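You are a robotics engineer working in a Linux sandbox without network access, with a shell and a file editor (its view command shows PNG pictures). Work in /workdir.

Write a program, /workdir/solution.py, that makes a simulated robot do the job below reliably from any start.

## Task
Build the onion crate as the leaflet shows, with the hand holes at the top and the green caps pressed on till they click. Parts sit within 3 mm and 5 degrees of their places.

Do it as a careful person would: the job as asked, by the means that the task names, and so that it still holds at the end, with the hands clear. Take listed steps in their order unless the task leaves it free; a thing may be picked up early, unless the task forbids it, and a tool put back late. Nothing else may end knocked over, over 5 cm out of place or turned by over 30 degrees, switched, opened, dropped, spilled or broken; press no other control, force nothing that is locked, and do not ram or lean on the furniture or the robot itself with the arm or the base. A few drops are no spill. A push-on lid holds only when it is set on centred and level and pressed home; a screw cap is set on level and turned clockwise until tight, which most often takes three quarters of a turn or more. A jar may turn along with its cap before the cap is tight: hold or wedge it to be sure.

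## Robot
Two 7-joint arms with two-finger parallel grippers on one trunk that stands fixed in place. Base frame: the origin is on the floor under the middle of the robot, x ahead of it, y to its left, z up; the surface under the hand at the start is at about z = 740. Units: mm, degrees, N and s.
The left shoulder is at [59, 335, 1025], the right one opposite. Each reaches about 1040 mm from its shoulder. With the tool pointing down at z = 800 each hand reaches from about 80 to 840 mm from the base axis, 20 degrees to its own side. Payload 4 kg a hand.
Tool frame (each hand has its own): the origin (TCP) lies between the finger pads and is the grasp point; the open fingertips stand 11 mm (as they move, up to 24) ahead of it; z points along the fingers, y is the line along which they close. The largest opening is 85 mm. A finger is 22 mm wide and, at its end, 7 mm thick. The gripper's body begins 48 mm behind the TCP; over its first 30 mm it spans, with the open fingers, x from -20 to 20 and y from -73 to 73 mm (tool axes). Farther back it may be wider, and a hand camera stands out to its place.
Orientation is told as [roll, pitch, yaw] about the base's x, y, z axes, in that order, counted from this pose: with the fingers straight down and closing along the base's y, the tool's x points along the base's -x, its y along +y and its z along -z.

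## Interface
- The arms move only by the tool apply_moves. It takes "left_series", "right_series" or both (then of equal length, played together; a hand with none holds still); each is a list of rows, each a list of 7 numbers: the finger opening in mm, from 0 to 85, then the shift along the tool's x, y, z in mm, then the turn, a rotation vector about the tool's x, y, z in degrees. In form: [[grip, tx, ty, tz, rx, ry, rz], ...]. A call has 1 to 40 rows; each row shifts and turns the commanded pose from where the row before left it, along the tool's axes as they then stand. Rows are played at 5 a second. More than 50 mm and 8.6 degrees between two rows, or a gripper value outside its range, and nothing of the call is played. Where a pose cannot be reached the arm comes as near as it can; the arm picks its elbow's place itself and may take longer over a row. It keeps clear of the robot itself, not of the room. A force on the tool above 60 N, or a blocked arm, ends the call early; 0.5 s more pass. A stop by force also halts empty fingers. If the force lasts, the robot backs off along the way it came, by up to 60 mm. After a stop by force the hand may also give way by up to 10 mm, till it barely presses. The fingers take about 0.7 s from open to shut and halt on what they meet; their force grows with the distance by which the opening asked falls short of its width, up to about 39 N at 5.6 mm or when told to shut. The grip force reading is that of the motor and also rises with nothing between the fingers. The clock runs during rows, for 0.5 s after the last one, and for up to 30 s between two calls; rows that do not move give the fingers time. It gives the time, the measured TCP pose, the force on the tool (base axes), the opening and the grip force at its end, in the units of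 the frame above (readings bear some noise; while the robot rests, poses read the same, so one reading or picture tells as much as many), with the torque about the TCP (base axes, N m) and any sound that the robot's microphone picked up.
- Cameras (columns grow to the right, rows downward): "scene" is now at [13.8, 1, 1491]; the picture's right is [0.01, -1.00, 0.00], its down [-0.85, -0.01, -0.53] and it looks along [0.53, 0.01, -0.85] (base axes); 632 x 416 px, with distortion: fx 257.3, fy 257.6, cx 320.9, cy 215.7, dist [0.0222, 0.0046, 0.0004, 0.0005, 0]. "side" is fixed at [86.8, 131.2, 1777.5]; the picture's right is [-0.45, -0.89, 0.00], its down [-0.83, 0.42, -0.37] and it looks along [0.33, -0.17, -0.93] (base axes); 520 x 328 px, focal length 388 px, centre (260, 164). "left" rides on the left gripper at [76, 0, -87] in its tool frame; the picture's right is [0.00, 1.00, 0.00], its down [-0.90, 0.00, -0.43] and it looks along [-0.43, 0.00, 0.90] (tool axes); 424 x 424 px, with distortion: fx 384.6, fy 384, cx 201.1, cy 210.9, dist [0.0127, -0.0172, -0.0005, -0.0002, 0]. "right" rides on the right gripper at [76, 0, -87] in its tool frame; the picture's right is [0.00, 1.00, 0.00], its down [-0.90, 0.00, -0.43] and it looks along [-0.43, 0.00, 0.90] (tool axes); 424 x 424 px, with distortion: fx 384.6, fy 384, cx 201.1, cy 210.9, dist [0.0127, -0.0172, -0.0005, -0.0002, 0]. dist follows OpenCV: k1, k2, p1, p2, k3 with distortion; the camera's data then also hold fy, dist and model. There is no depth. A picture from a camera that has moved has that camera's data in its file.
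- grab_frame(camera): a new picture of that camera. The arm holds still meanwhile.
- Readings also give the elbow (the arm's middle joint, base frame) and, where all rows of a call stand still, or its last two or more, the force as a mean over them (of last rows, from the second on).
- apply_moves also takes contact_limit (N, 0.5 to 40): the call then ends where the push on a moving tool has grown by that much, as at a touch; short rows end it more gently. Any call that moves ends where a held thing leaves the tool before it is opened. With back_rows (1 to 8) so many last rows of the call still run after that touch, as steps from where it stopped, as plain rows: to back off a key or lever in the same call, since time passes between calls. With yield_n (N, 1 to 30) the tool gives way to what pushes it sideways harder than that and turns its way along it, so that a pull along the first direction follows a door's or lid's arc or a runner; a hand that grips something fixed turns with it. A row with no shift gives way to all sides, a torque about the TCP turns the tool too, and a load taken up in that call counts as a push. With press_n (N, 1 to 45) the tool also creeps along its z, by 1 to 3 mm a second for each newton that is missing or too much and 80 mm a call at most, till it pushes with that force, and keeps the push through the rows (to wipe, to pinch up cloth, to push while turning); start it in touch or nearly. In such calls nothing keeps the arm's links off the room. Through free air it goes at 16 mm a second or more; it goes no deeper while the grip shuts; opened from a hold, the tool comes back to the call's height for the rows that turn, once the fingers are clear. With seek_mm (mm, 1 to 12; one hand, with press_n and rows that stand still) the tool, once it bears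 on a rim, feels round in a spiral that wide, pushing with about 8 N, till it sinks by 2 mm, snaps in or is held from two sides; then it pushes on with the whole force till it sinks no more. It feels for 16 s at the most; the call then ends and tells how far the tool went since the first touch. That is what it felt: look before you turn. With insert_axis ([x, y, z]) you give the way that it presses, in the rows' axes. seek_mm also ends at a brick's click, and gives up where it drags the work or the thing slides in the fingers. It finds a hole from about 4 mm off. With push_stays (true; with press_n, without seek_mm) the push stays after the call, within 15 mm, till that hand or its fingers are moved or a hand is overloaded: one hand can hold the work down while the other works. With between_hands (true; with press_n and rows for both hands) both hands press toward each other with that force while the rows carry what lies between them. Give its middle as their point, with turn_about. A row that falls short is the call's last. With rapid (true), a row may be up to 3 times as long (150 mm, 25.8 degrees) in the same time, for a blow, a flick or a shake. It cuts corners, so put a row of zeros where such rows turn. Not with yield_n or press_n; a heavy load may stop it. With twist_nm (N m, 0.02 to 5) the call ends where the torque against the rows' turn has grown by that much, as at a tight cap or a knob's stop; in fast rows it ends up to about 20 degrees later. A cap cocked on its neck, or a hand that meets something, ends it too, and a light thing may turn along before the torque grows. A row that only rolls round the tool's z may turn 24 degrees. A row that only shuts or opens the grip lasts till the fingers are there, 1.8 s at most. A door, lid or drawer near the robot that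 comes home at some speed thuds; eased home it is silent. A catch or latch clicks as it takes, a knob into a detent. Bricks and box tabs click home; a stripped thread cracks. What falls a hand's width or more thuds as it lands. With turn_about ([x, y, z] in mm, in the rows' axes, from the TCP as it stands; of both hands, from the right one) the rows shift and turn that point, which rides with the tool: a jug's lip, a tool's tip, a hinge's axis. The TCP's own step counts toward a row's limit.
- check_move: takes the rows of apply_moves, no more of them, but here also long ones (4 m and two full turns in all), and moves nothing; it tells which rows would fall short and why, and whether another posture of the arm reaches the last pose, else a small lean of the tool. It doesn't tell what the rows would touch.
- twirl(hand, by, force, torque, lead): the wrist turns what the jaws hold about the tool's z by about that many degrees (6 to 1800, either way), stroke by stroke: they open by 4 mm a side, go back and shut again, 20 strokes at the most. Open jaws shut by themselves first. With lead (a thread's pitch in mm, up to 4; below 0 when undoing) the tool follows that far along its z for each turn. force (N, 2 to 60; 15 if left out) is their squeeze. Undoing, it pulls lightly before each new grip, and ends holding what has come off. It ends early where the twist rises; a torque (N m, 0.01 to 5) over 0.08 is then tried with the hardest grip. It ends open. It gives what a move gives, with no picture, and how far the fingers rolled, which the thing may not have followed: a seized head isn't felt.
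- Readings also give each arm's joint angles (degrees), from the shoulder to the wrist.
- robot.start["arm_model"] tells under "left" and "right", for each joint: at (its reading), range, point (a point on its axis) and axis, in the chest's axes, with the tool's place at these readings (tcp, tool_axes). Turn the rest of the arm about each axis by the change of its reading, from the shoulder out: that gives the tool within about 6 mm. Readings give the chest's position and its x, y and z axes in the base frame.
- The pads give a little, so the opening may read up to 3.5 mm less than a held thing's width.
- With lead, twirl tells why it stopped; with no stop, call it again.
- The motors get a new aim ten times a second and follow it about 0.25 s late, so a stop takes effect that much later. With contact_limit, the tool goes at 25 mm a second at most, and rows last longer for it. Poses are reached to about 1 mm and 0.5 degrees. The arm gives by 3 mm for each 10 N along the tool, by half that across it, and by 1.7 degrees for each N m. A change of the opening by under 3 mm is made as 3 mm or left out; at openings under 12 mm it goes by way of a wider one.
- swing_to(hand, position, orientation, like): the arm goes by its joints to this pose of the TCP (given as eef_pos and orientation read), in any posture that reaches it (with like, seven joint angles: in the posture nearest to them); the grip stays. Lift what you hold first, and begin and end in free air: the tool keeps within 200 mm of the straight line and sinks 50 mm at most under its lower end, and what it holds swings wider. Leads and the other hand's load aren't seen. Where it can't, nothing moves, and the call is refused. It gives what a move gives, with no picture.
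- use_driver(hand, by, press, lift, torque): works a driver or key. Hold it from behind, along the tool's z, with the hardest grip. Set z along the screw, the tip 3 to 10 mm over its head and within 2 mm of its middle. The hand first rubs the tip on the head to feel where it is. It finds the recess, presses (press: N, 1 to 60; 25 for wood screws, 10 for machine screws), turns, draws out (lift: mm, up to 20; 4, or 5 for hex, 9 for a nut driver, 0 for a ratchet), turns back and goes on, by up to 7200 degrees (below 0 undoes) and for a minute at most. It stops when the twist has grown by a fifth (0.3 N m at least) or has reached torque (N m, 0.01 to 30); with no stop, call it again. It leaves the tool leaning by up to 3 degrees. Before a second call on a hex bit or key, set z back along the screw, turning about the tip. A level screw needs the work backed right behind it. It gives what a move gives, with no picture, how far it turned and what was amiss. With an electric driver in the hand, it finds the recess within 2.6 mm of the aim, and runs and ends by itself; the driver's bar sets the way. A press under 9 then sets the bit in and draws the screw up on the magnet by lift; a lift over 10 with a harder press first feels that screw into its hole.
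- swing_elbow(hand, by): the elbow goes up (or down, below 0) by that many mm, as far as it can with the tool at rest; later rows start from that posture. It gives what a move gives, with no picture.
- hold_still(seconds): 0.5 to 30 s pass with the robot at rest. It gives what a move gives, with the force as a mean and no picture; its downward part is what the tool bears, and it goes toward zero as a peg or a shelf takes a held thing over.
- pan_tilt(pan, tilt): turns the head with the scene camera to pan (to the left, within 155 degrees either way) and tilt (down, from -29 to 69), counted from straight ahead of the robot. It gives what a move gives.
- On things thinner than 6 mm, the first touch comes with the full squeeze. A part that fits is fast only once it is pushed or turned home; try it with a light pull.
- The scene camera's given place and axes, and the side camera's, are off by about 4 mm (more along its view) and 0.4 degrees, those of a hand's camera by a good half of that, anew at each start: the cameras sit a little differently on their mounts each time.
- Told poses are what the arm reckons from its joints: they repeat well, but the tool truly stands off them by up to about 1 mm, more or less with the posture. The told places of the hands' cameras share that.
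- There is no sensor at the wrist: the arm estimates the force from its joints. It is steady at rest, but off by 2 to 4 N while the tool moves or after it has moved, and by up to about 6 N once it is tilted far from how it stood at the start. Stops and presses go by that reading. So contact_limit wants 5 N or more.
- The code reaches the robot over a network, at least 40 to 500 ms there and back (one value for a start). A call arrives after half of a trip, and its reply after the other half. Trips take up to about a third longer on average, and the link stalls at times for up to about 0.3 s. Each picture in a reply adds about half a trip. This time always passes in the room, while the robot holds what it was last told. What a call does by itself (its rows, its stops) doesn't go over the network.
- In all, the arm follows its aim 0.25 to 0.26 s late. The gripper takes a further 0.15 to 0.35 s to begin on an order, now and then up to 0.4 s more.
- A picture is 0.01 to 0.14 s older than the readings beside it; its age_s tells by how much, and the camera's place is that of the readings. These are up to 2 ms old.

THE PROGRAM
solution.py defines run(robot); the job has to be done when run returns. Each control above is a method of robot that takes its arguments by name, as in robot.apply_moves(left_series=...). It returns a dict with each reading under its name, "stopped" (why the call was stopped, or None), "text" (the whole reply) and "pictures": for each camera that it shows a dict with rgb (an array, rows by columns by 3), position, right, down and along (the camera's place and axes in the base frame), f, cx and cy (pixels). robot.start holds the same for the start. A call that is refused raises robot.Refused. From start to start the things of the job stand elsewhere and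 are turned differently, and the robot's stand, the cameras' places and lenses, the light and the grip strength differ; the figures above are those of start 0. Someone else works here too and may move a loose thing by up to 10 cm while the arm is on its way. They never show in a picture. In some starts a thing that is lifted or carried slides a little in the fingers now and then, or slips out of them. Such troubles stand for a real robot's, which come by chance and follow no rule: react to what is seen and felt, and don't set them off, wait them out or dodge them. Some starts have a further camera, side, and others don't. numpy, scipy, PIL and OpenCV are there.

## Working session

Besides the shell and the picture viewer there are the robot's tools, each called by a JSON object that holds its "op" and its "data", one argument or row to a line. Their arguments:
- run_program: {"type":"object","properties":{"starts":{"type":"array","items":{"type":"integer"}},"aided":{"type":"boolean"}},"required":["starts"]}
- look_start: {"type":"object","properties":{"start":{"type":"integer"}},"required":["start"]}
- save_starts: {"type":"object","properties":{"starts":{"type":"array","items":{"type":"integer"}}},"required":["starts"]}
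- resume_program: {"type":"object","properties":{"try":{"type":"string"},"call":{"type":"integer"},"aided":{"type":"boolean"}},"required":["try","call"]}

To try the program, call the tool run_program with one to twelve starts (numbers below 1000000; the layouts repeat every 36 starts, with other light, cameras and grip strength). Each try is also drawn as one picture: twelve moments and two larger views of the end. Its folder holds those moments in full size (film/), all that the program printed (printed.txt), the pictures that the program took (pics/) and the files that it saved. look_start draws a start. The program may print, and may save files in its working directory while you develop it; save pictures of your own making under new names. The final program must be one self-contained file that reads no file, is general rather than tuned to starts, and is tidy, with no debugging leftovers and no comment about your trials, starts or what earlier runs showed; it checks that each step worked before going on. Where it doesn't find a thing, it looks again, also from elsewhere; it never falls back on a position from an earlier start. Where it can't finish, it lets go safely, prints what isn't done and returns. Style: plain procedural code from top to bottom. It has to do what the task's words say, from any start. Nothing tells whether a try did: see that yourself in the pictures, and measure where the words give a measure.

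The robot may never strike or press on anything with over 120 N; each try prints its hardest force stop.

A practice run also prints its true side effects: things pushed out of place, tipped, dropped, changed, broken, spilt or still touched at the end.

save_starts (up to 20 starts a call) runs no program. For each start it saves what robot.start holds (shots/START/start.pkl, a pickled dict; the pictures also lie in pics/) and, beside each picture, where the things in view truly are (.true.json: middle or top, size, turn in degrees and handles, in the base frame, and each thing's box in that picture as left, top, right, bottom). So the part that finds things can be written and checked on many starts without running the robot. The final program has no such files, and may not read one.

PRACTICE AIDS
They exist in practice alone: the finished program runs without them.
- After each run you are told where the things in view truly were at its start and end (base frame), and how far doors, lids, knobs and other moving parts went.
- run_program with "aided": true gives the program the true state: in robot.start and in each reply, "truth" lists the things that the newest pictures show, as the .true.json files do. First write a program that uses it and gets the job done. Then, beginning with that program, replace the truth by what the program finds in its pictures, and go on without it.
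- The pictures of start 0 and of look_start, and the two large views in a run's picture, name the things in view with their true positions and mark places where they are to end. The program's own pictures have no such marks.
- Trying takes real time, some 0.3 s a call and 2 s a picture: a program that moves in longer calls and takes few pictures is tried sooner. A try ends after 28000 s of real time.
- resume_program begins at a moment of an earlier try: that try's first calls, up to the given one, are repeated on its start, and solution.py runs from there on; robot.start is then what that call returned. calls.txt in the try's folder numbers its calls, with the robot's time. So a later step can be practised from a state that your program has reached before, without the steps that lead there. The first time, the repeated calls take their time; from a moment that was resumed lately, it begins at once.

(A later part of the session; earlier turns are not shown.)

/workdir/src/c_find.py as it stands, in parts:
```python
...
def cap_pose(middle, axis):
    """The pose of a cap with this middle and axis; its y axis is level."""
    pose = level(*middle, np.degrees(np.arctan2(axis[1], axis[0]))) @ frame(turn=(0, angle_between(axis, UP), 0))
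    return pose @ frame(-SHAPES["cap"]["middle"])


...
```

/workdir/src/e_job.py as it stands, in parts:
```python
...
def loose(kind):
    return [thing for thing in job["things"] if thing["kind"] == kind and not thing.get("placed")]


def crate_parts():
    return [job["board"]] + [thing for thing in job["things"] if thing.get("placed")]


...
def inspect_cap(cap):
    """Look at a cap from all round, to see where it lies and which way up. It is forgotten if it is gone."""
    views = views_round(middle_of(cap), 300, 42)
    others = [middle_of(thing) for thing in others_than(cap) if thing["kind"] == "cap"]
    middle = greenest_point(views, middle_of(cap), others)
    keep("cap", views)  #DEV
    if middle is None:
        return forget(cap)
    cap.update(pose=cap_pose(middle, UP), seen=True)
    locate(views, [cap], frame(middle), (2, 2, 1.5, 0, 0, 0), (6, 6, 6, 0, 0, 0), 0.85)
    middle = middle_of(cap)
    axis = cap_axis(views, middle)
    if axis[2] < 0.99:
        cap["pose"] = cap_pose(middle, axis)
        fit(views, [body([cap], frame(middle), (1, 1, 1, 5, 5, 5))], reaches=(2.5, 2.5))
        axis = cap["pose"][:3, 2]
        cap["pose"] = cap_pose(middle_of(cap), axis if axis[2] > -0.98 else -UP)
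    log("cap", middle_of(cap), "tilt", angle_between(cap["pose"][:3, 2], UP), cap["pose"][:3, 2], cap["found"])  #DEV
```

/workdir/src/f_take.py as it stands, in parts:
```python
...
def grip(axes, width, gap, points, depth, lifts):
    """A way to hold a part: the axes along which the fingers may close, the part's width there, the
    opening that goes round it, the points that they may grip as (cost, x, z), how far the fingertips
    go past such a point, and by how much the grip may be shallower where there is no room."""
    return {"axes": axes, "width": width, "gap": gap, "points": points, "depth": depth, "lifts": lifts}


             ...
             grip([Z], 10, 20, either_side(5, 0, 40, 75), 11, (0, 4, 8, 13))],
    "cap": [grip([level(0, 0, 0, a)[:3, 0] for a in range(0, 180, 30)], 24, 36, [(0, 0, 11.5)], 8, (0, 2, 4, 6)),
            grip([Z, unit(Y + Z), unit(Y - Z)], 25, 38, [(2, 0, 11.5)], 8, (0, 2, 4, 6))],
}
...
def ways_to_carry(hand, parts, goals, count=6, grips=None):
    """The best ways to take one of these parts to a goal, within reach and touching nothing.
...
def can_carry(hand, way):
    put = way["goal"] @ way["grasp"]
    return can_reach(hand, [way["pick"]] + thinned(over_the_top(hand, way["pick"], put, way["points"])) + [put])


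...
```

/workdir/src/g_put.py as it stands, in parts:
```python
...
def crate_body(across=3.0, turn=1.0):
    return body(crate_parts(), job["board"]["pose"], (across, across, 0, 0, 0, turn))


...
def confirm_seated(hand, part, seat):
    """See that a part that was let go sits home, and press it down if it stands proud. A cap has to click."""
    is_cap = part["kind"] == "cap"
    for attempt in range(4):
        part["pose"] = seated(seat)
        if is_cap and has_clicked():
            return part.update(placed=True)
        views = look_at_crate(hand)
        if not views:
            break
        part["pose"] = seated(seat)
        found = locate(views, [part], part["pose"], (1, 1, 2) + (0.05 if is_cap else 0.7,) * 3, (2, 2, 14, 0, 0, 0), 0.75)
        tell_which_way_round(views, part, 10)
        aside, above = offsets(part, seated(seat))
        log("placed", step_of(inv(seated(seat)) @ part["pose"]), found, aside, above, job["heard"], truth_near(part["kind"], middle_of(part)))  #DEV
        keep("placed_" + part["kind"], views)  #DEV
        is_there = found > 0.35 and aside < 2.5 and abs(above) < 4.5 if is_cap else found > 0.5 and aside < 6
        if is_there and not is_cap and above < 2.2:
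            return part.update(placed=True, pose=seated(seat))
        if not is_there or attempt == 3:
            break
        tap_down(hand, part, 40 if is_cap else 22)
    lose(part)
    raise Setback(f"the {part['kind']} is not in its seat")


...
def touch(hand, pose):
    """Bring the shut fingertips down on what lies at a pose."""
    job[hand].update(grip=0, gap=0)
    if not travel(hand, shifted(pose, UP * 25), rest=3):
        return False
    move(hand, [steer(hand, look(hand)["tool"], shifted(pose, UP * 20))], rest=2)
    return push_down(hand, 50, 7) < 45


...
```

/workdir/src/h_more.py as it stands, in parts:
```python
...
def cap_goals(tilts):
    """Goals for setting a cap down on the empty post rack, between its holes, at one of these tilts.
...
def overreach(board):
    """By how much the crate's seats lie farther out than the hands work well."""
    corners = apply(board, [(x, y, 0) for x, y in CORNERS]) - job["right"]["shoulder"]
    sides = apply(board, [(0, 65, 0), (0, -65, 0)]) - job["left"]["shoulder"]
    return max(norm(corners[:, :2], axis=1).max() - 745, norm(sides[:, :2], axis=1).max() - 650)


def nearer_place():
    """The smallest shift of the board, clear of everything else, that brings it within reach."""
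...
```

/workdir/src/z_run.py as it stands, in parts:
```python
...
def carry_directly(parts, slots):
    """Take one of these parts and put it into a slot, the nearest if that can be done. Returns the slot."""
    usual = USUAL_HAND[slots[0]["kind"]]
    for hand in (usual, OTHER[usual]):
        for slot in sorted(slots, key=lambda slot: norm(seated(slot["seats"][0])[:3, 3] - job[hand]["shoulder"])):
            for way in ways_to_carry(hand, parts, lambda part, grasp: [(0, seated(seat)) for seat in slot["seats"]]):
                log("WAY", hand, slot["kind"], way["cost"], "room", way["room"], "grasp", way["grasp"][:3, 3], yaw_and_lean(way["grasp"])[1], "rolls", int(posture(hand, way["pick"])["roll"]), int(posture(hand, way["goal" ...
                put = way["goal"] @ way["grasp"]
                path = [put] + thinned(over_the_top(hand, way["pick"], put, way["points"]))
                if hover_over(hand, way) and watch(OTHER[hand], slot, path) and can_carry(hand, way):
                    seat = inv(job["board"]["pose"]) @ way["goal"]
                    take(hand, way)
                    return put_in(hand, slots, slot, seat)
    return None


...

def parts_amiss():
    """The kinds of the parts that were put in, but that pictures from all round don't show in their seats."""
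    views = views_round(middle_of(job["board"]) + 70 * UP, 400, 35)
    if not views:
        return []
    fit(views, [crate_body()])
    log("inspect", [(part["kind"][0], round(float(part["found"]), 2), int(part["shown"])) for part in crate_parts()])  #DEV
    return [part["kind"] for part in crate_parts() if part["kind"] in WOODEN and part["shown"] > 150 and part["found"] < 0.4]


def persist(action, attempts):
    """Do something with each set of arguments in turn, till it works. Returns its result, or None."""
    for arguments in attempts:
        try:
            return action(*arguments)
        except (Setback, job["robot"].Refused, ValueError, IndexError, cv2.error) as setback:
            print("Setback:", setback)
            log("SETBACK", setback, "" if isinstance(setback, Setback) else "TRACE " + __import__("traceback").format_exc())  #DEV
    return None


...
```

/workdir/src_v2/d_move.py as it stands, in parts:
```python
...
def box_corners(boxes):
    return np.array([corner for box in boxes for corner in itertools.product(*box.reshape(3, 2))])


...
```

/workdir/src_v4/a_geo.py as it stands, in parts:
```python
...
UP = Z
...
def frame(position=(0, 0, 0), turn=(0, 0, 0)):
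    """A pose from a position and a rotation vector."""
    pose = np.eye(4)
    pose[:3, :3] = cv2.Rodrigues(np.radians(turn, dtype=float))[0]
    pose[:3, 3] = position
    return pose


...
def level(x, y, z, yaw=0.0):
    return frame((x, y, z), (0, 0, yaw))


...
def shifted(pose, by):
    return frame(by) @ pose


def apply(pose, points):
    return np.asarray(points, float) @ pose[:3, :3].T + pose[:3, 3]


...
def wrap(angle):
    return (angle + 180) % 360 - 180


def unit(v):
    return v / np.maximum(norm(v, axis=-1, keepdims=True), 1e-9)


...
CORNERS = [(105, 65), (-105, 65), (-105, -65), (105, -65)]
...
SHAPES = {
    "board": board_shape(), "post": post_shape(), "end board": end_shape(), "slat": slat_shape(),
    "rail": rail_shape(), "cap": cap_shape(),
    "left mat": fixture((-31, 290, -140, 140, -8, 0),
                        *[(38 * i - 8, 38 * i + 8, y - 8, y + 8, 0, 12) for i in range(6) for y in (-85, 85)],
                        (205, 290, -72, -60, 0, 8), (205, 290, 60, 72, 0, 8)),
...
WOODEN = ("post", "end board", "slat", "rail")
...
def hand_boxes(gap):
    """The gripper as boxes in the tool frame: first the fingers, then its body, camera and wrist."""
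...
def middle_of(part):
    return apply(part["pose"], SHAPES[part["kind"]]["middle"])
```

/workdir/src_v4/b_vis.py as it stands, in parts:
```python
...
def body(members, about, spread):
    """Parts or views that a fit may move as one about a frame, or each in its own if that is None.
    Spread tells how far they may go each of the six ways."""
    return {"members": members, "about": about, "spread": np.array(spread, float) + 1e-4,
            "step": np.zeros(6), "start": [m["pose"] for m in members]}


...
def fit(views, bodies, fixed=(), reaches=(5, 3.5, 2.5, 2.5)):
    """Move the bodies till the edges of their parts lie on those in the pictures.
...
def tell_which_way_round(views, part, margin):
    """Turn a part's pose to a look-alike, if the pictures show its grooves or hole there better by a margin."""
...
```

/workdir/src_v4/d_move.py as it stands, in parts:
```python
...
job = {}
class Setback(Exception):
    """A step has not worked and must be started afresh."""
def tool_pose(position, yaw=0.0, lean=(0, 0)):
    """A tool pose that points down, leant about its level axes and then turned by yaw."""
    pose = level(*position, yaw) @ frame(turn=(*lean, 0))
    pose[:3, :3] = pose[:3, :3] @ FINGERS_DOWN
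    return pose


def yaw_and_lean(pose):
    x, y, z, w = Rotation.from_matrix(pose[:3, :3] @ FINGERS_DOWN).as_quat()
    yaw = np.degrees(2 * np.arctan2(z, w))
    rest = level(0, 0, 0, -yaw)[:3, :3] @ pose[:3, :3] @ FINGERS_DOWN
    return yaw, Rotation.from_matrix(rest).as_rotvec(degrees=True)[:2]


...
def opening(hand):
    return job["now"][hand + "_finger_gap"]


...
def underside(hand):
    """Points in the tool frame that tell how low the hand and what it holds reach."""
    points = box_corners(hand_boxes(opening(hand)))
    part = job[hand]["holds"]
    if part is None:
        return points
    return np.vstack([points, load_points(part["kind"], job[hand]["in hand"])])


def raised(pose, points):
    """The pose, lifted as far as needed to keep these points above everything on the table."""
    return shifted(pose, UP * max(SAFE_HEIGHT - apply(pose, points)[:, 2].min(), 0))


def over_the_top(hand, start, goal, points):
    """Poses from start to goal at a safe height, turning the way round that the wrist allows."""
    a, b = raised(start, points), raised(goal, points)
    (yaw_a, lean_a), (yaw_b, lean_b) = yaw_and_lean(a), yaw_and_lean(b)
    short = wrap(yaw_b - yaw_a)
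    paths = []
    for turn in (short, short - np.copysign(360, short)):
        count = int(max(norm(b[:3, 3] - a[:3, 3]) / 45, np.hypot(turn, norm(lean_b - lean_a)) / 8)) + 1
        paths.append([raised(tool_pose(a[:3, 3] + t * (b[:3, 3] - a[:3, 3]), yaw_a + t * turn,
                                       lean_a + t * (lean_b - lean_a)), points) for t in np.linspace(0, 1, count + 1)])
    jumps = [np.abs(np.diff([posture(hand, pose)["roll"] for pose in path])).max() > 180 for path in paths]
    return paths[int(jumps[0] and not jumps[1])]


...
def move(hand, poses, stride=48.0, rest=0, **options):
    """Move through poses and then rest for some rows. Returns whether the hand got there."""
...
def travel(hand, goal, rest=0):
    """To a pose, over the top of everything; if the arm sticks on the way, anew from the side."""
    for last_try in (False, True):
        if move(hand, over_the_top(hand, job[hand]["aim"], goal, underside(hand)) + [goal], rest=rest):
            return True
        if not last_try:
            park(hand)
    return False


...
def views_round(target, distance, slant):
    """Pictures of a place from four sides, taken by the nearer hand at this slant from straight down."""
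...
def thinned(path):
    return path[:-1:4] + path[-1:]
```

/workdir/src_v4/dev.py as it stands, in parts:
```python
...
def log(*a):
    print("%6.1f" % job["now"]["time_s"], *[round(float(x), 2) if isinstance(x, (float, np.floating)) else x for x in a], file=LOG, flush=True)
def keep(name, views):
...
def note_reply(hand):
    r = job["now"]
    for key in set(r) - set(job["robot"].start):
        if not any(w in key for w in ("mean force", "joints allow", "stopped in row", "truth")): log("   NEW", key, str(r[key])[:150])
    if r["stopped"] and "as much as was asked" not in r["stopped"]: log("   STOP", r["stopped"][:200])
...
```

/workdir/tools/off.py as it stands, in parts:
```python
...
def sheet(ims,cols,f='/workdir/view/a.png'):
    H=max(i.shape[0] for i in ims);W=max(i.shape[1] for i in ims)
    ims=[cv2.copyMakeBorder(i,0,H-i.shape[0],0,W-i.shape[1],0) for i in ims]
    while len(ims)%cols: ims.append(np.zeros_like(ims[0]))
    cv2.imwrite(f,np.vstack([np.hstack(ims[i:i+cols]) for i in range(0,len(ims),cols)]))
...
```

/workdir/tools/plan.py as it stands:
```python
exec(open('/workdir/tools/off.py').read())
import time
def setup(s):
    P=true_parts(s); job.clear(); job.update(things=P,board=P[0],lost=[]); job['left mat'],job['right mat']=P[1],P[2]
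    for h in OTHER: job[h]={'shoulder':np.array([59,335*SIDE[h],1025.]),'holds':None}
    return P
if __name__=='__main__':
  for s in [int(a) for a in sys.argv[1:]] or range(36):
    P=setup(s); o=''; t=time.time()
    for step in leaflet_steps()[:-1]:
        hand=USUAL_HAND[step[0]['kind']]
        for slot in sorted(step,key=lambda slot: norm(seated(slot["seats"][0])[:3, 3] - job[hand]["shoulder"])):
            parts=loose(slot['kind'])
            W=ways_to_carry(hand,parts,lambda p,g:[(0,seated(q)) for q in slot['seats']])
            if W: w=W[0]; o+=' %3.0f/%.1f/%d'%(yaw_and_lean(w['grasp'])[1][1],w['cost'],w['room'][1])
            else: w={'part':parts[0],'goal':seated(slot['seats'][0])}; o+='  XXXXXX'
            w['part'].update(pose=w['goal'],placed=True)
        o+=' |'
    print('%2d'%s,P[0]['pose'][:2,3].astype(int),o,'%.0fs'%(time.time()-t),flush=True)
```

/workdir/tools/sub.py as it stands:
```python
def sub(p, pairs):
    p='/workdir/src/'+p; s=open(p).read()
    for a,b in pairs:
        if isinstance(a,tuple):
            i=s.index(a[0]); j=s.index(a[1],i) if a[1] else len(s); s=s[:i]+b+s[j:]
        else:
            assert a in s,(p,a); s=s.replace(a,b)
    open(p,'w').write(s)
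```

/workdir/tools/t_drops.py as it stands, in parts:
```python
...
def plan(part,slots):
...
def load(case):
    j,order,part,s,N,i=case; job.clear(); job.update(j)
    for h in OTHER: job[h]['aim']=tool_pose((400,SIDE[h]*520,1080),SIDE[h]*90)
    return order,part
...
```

```bash
cd /workdir; awk '$1>=2203 && $1<=2345' runs/023_start8/log.txt | grep -v view | cut -c1-200; echo; grep -B4 "not in its seat" runs/023_start8/log.txt runs/023_start27/log.txt | cut -c14-200; echo; awk '$1>=1600 && $1<=1775' runs/023_start14/log.txt | grep -v view | cut -c1-170; awk '$2>=2203 && $2<=2245' runs/023_start8/calls.txt
```

```text
2203.3    green [ 7.5 -2.5 -5. ] 3.05
2203.3    hole 0.33 [-0.97  0.02  0.22]
2203.3 cap [473.96 -61.19 752.17] tilt 100.12 [ 0.98 -0.07 -0.18] 0.67
2203.3 SLIDE right cap [90.  0.  0.] -2.5 [ 1.14 -1.98 36.8 ] (np.float64(119.99999999999999), array([  0., -30.]))
2235.8    NEW stops so far 1, the hardest at 71 N
2235.8    STOP stopped in row 10 (right hand): the force on the tool passed its limit at 71 N (the readings are from after the stop); the commanded pose is now the measured one
2240.7    NEW stops so far 1, the hardest at 71 N
2246.5    NEW stops so far 1, the hardest at 71 N
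2247.8    NEW stops so far 1, the hardest at 71 N
2249.7    NEW stops so far 1, the hardest at 71 N
2249.7   push 50 7 stopped [  0.3   0.7 -20.1] [0.0, -0.1, 0.5]
2250.8    NEW stops so far 1, the hardest at 71 N
2250.8    pressing [-0.4, -1.3, 4.1] [-0.4  -0.34 -0.17]
2255.0    NEW stops so far 1, the hardest at 71 N
2256.3    NEW stops so far 1, the hardest at 71 N
2257.5    NEW stops so far 1, the hardest at 71 N
2259.1    NEW stops so far 1, the hardest at 71 N
2261.9    NEW stops so far 1, the hardest at 71 N
2265.6    NEW stops so far 1, the hardest at 71 N
2268.5    NEW stops so far 1, the hardest at 71 N
2274.1    NEW stops so far 1, the hardest at 71 N
2274.1    green [10.   -2.5  -0.67] 3.27
2274.1    hole 0.67 [-0.78 -0.04  0.62]
2274.1 cap [484.75 -63.55 752.63] tilt 133.84 [ 0.72 -0.08 -0.69] 0.59
2274.1 SLIDE right cap [120.   0.   0.] -2.5 [ 1.14 -1.98 36.8 ] (np.float64(119.99999999999999), array([  0., -30.]))
2312.2    NEW stops so far 1, the hardest at 71 N
2313.4    NEW stops so far 1, the hardest at 71 N
2315.2    NEW stops so far 1, the hardest at 71 N
2315.2   push 50 7 stopped [  0.   -0.1 -18.6] [-0.7, -1.2, -0.4]
2316.4    NEW stops so far 1, the hardest at 71 N
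2316.4    pressing [-1.6, -1.5, 4.2] [-0.39  0.32  1.27]
2321.8    NEW stops so far 1, the hardest at 71 N
2323.1    NEW stops so far 1, the hardest at 71 N
2324.3    NEW stops so far 1, the hardest at 71 N
2325.8    NEW stops so far 1, the hardest at 71 N
2328.9    NEW stops so far 1, the hardest at 71 N
2332.8    NEW stops so far 1, the hardest at 71 N
2336.4    NEW stops so far 1, the hardest at 71 N
2341.5    NEW stops so far 1, the hardest at 71 N
2341.5    green [ 7.5  -2.5   1.37] 2.38
2341.5    hole 1.24 [ 0.1  -0.03  0.99]
2341.5 cap [493.11 -64.44 752.14] tilt 180.0 [-0. -0. -1.] 0.66
2341.5 turn right 3.56 (2.2, 6) leans [ 0. 40.] [ -0. -34.] to [ 442.11 -277.75  781.29] [ 0.48 -0.83 -0.28]

t8/log.txt- 465.6   push 11.2 14 stopped [ 0.5 -0.2 -0.1] [0.6, -0.1, 0.7]
t8/log.txt- 470.4   crate [ 0.24 -0.48 -0.05] 0.96 1 249 [-1.76  0.95  1.23]
t8/log.txt- 470.4    round [  0.    14.57  -4.84 -28.73]
t8/log.txt- 470.4 placed [-0.32  0.12 -0.27 -0.15  0.19 90.48] 0.68 24.62 -0.21  None
t8/log.txt: 470.4 SETBACK the post is not in its seat 

t8/log.txt- 683.6   push 11.2 14 stopped [ 2.5 -1.2  0. ] [0.1, -1.0, -0.4]
t8/log.txt- 689.0   crate [-0.23 -0.07 -0.12] 0.94 1 225 [ 1.3  -1.51  0.53]
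t8/log.txt- 689.0    round [  0.    14.03 -21.06 -44.92]
t8/log.txt- 689.0 placed [-0.46  0.19 -0.3   0.18 -0.03 89.41] 0.74 24.34 -0.25  None
t8/log.txt: 689.0 SETBACK the post is not in its seat 

t27/log.txt- 452.3   push 11.2 14 stopped [0.9 0.4 0.1] [0.9, -0.2, 0.1]
t27/log.txt- 457.7   crate [ 0.02 -0.22 -0.01] 0.94 1 371 [ 0.39 -1.06  1.14]
t27/log.txt- 457.7    round [  0.   -52.86 -14.54  28.88]
t27/log.txt- 457.7 placed [  0.01   0.22   0.27   0.02   0.25 -89.51] 0.8 24.16 0.34  None
t27/log.txt: 457.7 SETBACK the post is not in its seat 

1607.7    NEW heard snap
1607.7   push 50 7 stopped [  1.2   0.1 -18.3] [-4.8, -1.9, 1.2]
1611.0   push 32.0 40 stopped [2.4 2.7 0.1] [-3.3, -2.2, 1.5]
1613.6    resync right [-4.84  1.49  0.5  -0.2  -1.1   0.3 ]
1618.5 CHECKPOINT call 803 cap 3 cpu 145.21
1625.1    resync left [ 0.9  2.1  4.5  0.3  0.3 -0. ]
1642.6    green [5. 0. 0.] 3.22
1642.6    hole 0.0 [ 0.12 -0.14  0.98]
1642.6    outline 0.64
1642.6 cap [ 504.23 -290.19  758.82] tilt 0.0 [0. 0. 1.] 0.81
1642.6 WAY right cap 0.22 room (2.8, 0) grasp [-0.    0.   27.22] [-0.  0.] rolls -27 -56
1656.8 take cap [ 8.57  0.1  -0.    0.   -0.    0.  ] found 0.05 39 lag [-1.32  0.03 -0.12] None
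1656.8 SETBACK the cap is not where it was 
1669.9 board [ 1.12 -0.42  0.    0.   -0.    0.23] 0.78 0.0 [528.87 -11.1  758.     0.    -0.     1.98]
1692.1    green [ 22.5  -70.    10.18] 1.14
1692.1    hole 0.05 [ 0.23 -0.12  0.97]
1692.1    outline 2.19
1692.1 cap [ 539.68 -365.54  768.24] tilt 63.39 [0.29 0.85 0.45] 0.29
1692.1 turn right 2.34 (3.1, 0) leans [ -0. -30.] [ 0.   21.39] to [ 457.29 -194.51  766.75] [ 0.18 -0.1   0.98]
1703.5 take cap [ 0.3  -0.26  0.61 -0.   -0.   -0.  ] found 0.44 44 lag [-0.06 -0.76 -0.15] None
1710.4 gripped True 0.0 [-3.1, 1.2, 5.9]
1716.3 SETBACK the fingers did not close on the cap 
1723.0 board [-0.21 -0.01  0.    0.   -0.    0.01] 0.77 0.0 [528.66 -11.12 758.     0.    -0.     2.  ]
1746.7    green [ -5.   -12.5   -9.24] 3.2
1746.7    hole 0.05 [ 0.23 -0.12  0.97]
1746.7    outline 0.71
1746.7 cap [ 534.63 -377.05  758.74] tilt 0.0 [ 0. -0.  1.] 0.78
1746.7 WAY right cap 0.23 room (2.7, 0) grasp [-0.    0.   27.22] [-0.  0.] rolls -13 -56
1761.2 take cap [ 0.02 -0.   -0.   -0.    0.   -0.  ] found 0.9 40 lag [-0.2   0.63 -0.01] None
1768.0 gripped True 24.0 [-3.5, 0.2, -1.5]
1768.0    in fingers [ 0.01  0.12  0.31 -0.15  0.23 -0.18] 0.82
1770.0 INJECTED drop of cap [455.5, -78.0, 947.0] on board [-75.45 -64.29 189.  ] thud
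1200 2203.3 s apply_moves
1201 2203.4 s grab_frame
1202 2235.8 s apply_moves
1203 2240.7 s apply_moves
```

```bash
cd /workdir; for s in 2 8 14 27; do grep -A1 "   round" runs/023_start$s/log.txt | grep -v "^--" | paste - - | grep -E "FOUND" | awk '{$1=""; print}' | cut -c1-130; done; echo; grep -h -A1 "   round" runs/02[13]_*/log.txt | grep -v "^--" | paste - - | grep placed | sed 's/.*round \[//; s/\].*//' | awk 'NF==4{m=$2; if($3>m)m=$3; if($4>m)m=$4; print int(m)}' | sort -n | tr '\n' ' '; echo;  grep -h -A1 "   round" runs/02[13]_*/log.txt | grep -v "^--" | paste - - | grep placed | sed 's/.*round \[//; s/\].*//' | awk 'NF==2{print int($2)}' | sort -n | tr '\n' ' '
```

```text
 round [ 0. -61.08 -115.33 -54.25] 229.3 FOUND post [ 510.07 -350.15 820.21] on board [338.73 -17.82 7.91 -0.04 -0.09 11.74] None
 round [ 0. -66.67 -124.31 -57.64] 340.5 FOUND post [ 498.41 -282.23 819.75] on board [277.46 -26.31 8.33 7.8 -6.82 8.45] None
 round [ 0. -43.48] 446.6 FOUND end board [ 547.96 -121.4 798.39] on board [ 117.74 -34.13 7.42 -4.8 -63.63 -129.7 ] None
 round [ 0. -63.1] 539.0 FOUND end board [ 544.75 -127.79 761.06] on board [119.9 -50.13 3.05 -89.88 -5.27 5.46] None
 round [ 0. -39.02] 688.6 FOUND end board [ 609.66 -175.55 792.53] on board [ 178.94 53.91 -9.16 17.93 -33.29 -119.83] None
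 round [ 0. -2.02] 766.5 FOUND end board [ 607.59 -177.6 793.8 ] on board [ 178.54 54.12 -9.59 15.86 -28.98 -120.66] None
 round [ 0. -86.62 -95.51 -8.49] 214.9 FOUND post [441.47 -89.03 815.58] on board [-123.01 -146.84 15.38 -34.74 -27.75 -97.64] Non
 round [ 0. -51.7 -90.09 -38.5 ] 326.9 FOUND post [ 469.96 -258.92 777.67] on board [ -96.03 -253.71 5.87 91.66 44.78 -130.64] Non
 round [ 0. -108.33 -90.41 17.83] 411.3 FOUND post [ 439.36 -218.6 778.29] on board [-122.32 -194.06 20.06 86.09 -30.04 -30.47] No
 round [ 0. -0.34 -34.85 -34.99] 411.3 FOUND post [ 488.97 -273.52 760.23] on board [-102.93 -254.13 2.31 -23.69 -113.86 113.37] N
 round [ 0. -33.71] 411.3 FOUND end board [ 531.24 -220.26 798.55] on board [ -75.69 -263.44 -9.98 -5.38 7.27 -105.26] None
 round [ 0. -33.31 -62.44 -29.15] 509.2 FOUND post [639.28 20.91 811.52] on board [ 104.03 -65.15 -0.78 -0.2 -0.51 -179.26] None
 round [ 0. -37.08 -51.43 -14.55] 720.2 FOUND post [600.83 145.52 811.66] on board [104.62 65.18 -0.64 0.19 -0.04 -91.18] None
 round [ 0. -55.79] 854.8 FOUND end board [628.49 -29.92 794. ] on board [ 71.76 -79.65 74.36 139.77 -4.65 15.61] None
 round [ 0. -76.09] 947.3 FOUND end board [ 526.72 -153.57 764.76] on board [ -4.79 -210.4 -6.5 52.9 -65.64 -85.49] None
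 round [ 0. -109.81 -117.96 -8.12] 189.5 FOUND post [ 468.03 -173. 777.86] on board [ -82.28 -108.46 19.73 82.59 -59.22 82.47] Non
 round [ 0. -70.95] 451.4 FOUND end board [ 595.92 -200.77 762.27] on board [ 12.44 -206.26 6.72 56.12 85.51 73.16] None
 round [ 0. -31.86] 451.4 FOUND end board [ 533.18 -259.73 798.75] on board [ 3.62 -249.65 -9.78 6.05 -6.33 -92. ] None
 round [ 0. -56.17 -111.98 -55.81] 220.0 FOUND post [ 409.22 -356.21 820.23] on board [391.11 -51.98 7.93 -0.05 -0.01 3.97] None
 round [ 0. 1.95 -42.68 -44.51] 357.4 FOUND post [494.52 -16.2 769.42] on board [ 95.31 -9.61 11.32 -116.7 20.29 117.02] None
 round [ 0. -56.63 -96.44 -39.8 ] 489.4 FOUND post [562.62 128.29 812.08] on board [-104.65 64.75 -0.22 0.11 0.11 179.78] None

-50 -49 -48 -48 -47 -47 -46 -46 -46 -45 -45 -45 -44 -44 -44 -43 -43 -42 -42 -42 -42 -41 -40 -40 -39 -39 -38 -38 -37 -36 -35 -35 -34 -34 -34 -33 -33 -33 -33 -32 -30 -29 -29 -28 -27 -22 -21 -18 14 14 28 
-52 -51 -46 -45 -43 -42 -41 -41 -40 -39 -39 -38 -37 -36 -35 -35 -35 -35 -33 -33 -32 -31 -28 -27 
```

```bash
cd /workdir; cat > /tmp/e5.py <<'EOF'
exec(open('tools/sub.py').read())
sub('g_put.py', [
('tell_which_way_round(views, part, 10)', 'tell_which_way_round(views, part, -10 if part.get("stray") else 10)'),
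('''    job[hand].update(grip=0, gap=0)
    if not travel(hand, shifted(pose, UP * 25), rest=3):
''', '''    job[hand].update(grip=0, gap=0)
    if not travel(hand, shifted(pose, UP * 25), rest=3):
'''),
])
sub('e_job.py', [
('''    cap.update(pose=cap_pose(middle, UP), seen=True)
''', '''    cap.update(seen=norm(middle - middle_of(cap)) < 45, pose=cap_pose(middle, UP))
'''),
('''which way up. It is forgotten if it is gone."""''', '''which way up.
    It counts as seen if it was in the middle of the pictures, and is forgotten if it is gone."""'''),
])
sub('d_move.py', [
('''    points = box_corners(hand_boxes(opening(hand)))
    part = job[hand]["holds"]
    if part is None:
        return points
''', '''    points = box_corners(hand_boxes(opening(hand)))
    part = job[hand]["holds"]
    if part is None:
        return np.vstack([points, box_corners(hand_boxes(job[hand]["grip"]))])
'''),
(('def over_the_top(hand, start, goal, points):', '    jumps = '), '''def stations_between(start, goal, load):
    """The points that a path is to pass. A cap goes round the front of the crate, for it couldn't be got out of it."""
    if load is None or load["kind"] != "cap":
        return np.array([start, goal])
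    board = job["board"]["pose"]
    outside = list(apply(board, [(1.4 * x, 1.7 * y, start[2] - board[2, 3]) for x, y in CORNERS]))

    def cost(route):
        legs = [(norm(b - a), apply(inv(board), np.linspace(a, b, 60))) for a, b in zip(route, route[1:])]
        over = sum(length * (np.abs(line[:, :2]) < (100, 60)).all(1).mean() for length, line in legs)
        return sum(length for length, _ in legs) + 20 * over + 4 * np.maximum(route[1:-1, 0] - board[0, 3], 0).sum()

    return min((np.array([start, *by, goal]) for count in range(3) for by in itertools.permutations(outside, count)), key=cost)


def over_the_top(hand, start, goal, points, load=None):
    """Poses from start to goal at a safe height, turning the way round that the wrist allows."""
    a, b = raised(start, points), raised(goal, points)
    (yaw_a, lean_a), (yaw_b, lean_b) = yaw_and_lean(a), yaw_and_lean(b)
    stations = stations_between(a[:3, 3], b[:3, 3], load)
    along = np.r_[0, np.cumsum(norm(np.diff(stations, axis=0), axis=1) + 1e-6)]
    short = wrap(yaw_b - yaw_a)
    paths = []
    for turn in (short, short - np.copysign(360, short)):
        count = int(max(along[-1] / 45, np.hypot(turn, norm(lean_b - lean_a)) / 8)) + 1
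        paths.append([raised(tool_pose([np.interp(t * along[-1], along, column) for column in stations.T], yaw_a + t * turn,
                                       lean_a + t * (lean_b - lean_a)), points) for t in np.linspace(0, 1, count + 1)])
'''),
('''        if move(hand, over_the_top(hand, job[hand]["aim"], goal, underside(hand)) + [goal], rest=rest):
            return True
''', '''        path = over_the_top(hand, job[hand]["aim"], goal, underside(hand), job[hand]["holds"])
        if move(hand, path, rest=rest) and (path[-1][2, 3] < goal[2, 3] + 0.1 or move(hand, [goal], stride=25, rest=rest)):
            return True
'''),
])
sub('f_take.py', [
('thinned(over_the_top(hand, way["pick"], put, way["points"])) + [put])', 'thinned(over_the_top(hand, way["pick"], put, way["points"], way["part"])) + [put])'),
])
sub('z_run.py', [
('path = [put] + thinned(over_the_top(hand, way["pick"], put, way["points"]))', 'path = [put] + over_the_top(hand, way["pick"], put, way["points"], way["part"])[::-2]'),
(('    if not views:\n        return []', 'def persist'), '''    parts = [part for part in crate_parts() if part["kind"] in WOODEN]
    if views:
        fit(views, [crate_body()] + [body([part], frame(middle_of(part)), (0.7,) * 6) for part in parts])
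    log("inspect", [(part["kind"][0], round(float(part["found"]), 2), int(part["shown"])) for part in parts])  #DEV
    keep("inspect", views)  #DEV
    return [part["kind"] for part in parts if views and part["shown"] > 150 and part["found"] < 0.33]


'''),
])
sub('dev.py', [('"stopped in row", "truth")', '"stopped in row", "truth", "stops so far")')])
EOF
python3 /tmp/e5.py; grep -n "body(" src/*.py | wc -l; sed -n '/^def fit/,/^def edge_maps/p' src/b_vis.py | head -24
```

```text
31
def fit(views, bodies, fixed=(), reaches=(5, 3.5, 2.5, 2.5)):
    """Move the bodies till the edges of their parts lie on those in the pictures.

    A body of views corrects their cameras. Each part gets how much of its edges should show as
    "shown", and the share of that which was found as "found".
    """
    parts = [m for b in bodies for m in b["members"] if "kind" in m] + list(fixed)
    spread = np.concatenate([b["spread"] for b in bodies])
    for reach in reaches:
        rows, offsets, weights, shares, owners = [], [], [], [], []
        for view in views:
            edges = visible_edges(view, parts)
            offset, sure = match_edges(view, edges, reach)
            row = np.zeros((len(offset), 6 * len(bodies)))
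            for k, b in enumerate(bodies):
                moved = np.array([is_among(part, b["members"]) - is_among(view, b["members"]) for part in parts])
                about = view["pose"] if b["about"] is None else stepped(b["about"], b["step"])
                motion = pixel_motion(view, edges["points"], about)
                row[:, 6 * k:6 * k + 6] = np.einsum("ni,nij->nj", edges["normal"], motion) * moved[edges["owner"], None]
            rows.append(row), offsets.append(offset), weights.append(sure * edges["weight"])
            shares.append(edges["weight"]), owners.append(edges["owner"])
        row, offset, weight, share, owner = (np.concatenate(c) for c in (rows, offsets, weights, shares, owners))
        so_far = np.concatenate([b["step"] for b in bodies])
        change = np.zeros(len(spread))
```

```bash
cd /workdir; python3 - <<'EOF'
exec(open('tools/sub.py').read())
sub('z_run.py', [(('def parts_amiss():', 'def persist'), '''def parts_amiss():
    """The kinds of the parts that were put in, but that pictures from all round don't show in their seats."""
    views = views_round(middle_of(job["board"]) + 70 * UP, 400, 35)
    if not views:
        raise Setback("the crate could not be looked over")
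    parts = [part for part in crate_parts() if part["kind"] in WOODEN]
    fit(views, [crate_body()])
    fit(views, [body([part], frame(middle_of(part)), (0.5,) * 6) for part in parts], reaches=(2.5, 2.5))
    log("inspect", [(part["kind"][0], round(float(part["found"]), 2), int(part["shown"])) for part in parts])  #DEV
    keep("inspect", views)  #DEV
    return [part["kind"] for part in parts if part["shown"] > 150 and part["found"] < 0.35]


''')])
EOF
cat > /tmp/t.py <<'EOF'
__name__='x'
exec(open('/workdir/tools/plan.py').read())
ims=[]
for s in (0,2,6,8,12,14,21,30,35):
    P=setup(s)
    if overreach(P[0]['pose'])>25: P[0]['pose']=shifted(P[0]['pose'],nearer_place())
    im=np.full((330,420,3),255,np.uint8); px=lambda p:(np.array([200-p[1]*.45,390-p[0]*.45])).astype(int)
    for t in P[:3]:
        b=SHAPES[t['kind']]['boxes'][0]; cv2.polylines(im,[np.array([px(p) for p in apply(t['pose'],[(b[0],b[2],0),(b[1],b[2],0),(b[1],b[3],0),(b[0],b[3],0)])])],True,(0,0,0))
    for c,st in (((0,0,255),(-90,-60,170)),((255,0,0),(50,110,170))):
      for x,y in CORNERS:
        a=apply(P[2]['pose'],st); g=apply(P[0]['pose'],(x,y,160)); t=time.time()
        r=stations_between(a,g,{'kind':'cap'}); cv2.polylines(im,[np.array([px(p) for p in r])],False,c)
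    ims.append(im)
print(time.time()-t); sheet(ims,3)
EOF
python3 /tmp/t.py
```

```text
0.002108335494995117
```

View /workdir/view/a.png

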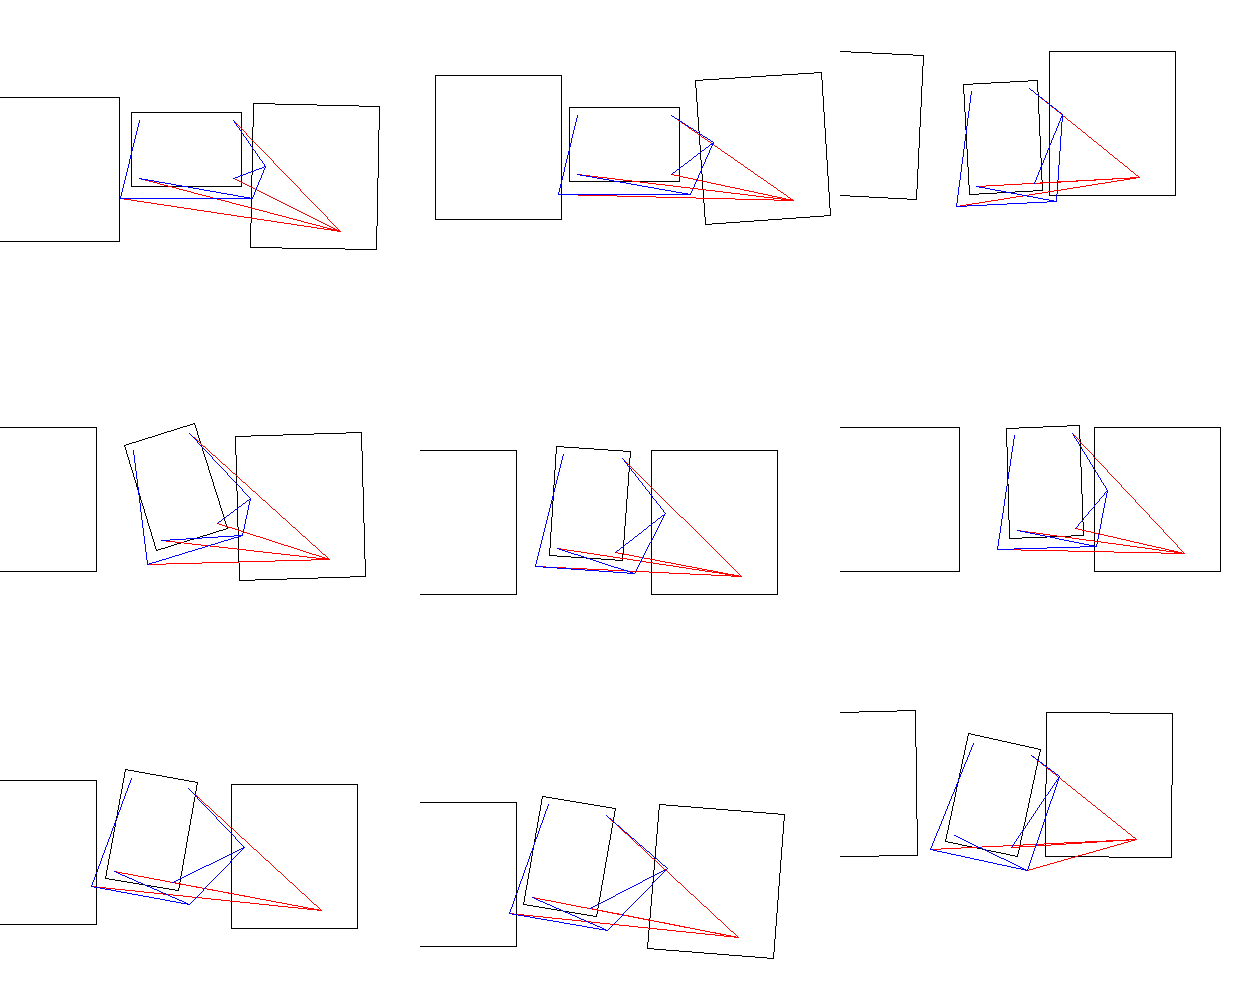

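```bash
cd /workdir; python3 - <<'EOF'
exec(open('tools/sub.py').read())
sub('d_move.py', [('< (100, 60))','< (118, 78))')])
sub('f_take.py', [('for a in range(0, 180, 30)], 24, 36','for a in range(0, 180, 15)], 24, 36'),
('grip([Z, unit(Y + Z), unit(Y - Z)], 25, 38, [(2, 0, 11.5)], 8, (0, 2, 4, 6))','grip([frame(turn=(a, 0, 0))[:3, 1] for a in range(15, 180, 15)], 25, 38, [(2, 0, 11.5)], 8, (0, 2, 4, 6, 8))')])
EOF
cat > /tmp/t.py <<'EOF'
__name__='x'
exec(open('/workdir/tools/plan.py').read())
j,steps=pickle.load(open(sorted(glob.glob('/workdir/runs/023_start8/s*.pkl'))[-1],'rb')); job.update(j)
cap=loose('cap')[0]; B=job['board']['pose']; rng=np.random.default_rng(0)
def test(m,ax):
    cap['pose']=cap_pose(np.array(m),np.array(ax)); t=time.time()
    for tilts in ((0, 12, 24), (106,), (90, 135, 180)):
        for hand in ("right", "left"):
            W=ways_to_carry(hand, [cap], cap_goals(tilts))
            if W: return '%s %s %.1f %s %.0fs'%(tilts,hand,W[0]['cost'],W[0]['room'],time.time()-t)
    return 'NONE %.0fs'%(time.time()-t)
print(apply(inv(B),(474,-61,752)), test((474,-61.2,752.2),(0.98,-0.07,-0.18)))
for k in range(14):
    tilt=rng.choice([0,62,82,101,129,180]); ax=(level(0,0,0,rng.uniform(0,360))@frame(turn=(0,tilt,0)))[:3,2]
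    p=(rng.uniform(-120,60),-rng.uniform(94,104),-6) if k%2 else (-rng.uniform(134,144),rng.uniform(-70,70),-6)
    print(np.round(p),tilt,test(apply(B,p),ax),flush=True)
EOF
python3 /tmp/t.py
```

```text
Traceback (most recent call last):
  File "/tmp/t.py", line 4, in <module>
    cap=loose('cap')[0]; B=job['board']['pose']; rng=np.random.default_rng(0)
        ~~~~~~~~~~~~^^^
IndexError: list index out of range
```

```bash
cd /workdir && ls && ls src tools && wc -l src/*.py && cat tools/build.sh && cat tools/ev.sh && ls runs | tail -5
```

```text
__pycache__
pics
runs
shots
solution.py
src
src_v1
src_v2
src_v3
src_v4
start0
tools
view
src:
a_geo.py
b_vis.py
c_find.py
d_move.py
dev.py
e_job.py
f_take.py
g_put.py
h_more.py
i_lost.py
z_run.py

tools:
base.py
build.sh
cal.py
capcrops.py
crops.py
draw_case.py
drops.py
ev.sh
grid.py
mont.py
off.py
plan.py
show.py
sub.py
summ.py
t_cap.py
t_capaxis.py
t_crate.py
t_drops.py
t_held.py
t_pass.py
t_stray.py
t_turn.py
t_turn2.py
t_watch.py
vis.py
   252 src/a_geo.py
   305 src/b_vis.py
   150 src/c_find.py
   322 src/d_move.py
    80 src/dev.py
   127 src/e_job.py
   211 src/f_take.py
   250 src/g_put.py
   295 src/h_more.py
   161 src/i_lost.py
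   181 src/z_run.py
  2334 total
#!/bin/bash
# build.sh [final]
cd /workdir
if [ "$1" = final ]; then cat src/[a-z]_*.py | grep -v '#DEV' > solution.py; else cat src/[a-z]_*.py src/dev.py $2 > solution.py; fi
python3 -m py_compile solution.py && wc -l solution.py
#!/bin/bash
grep -hE "INJECTED|SETBACK|FOUND|PINCH|SLIDE|inspect|TRACE|PASS|held out|take over|turn |^ *[0-9.]+ cap |STOP|then|draw" "$@" | cut -c1-210
022_start64
023_start14
023_start2
023_start27
023_start8
```

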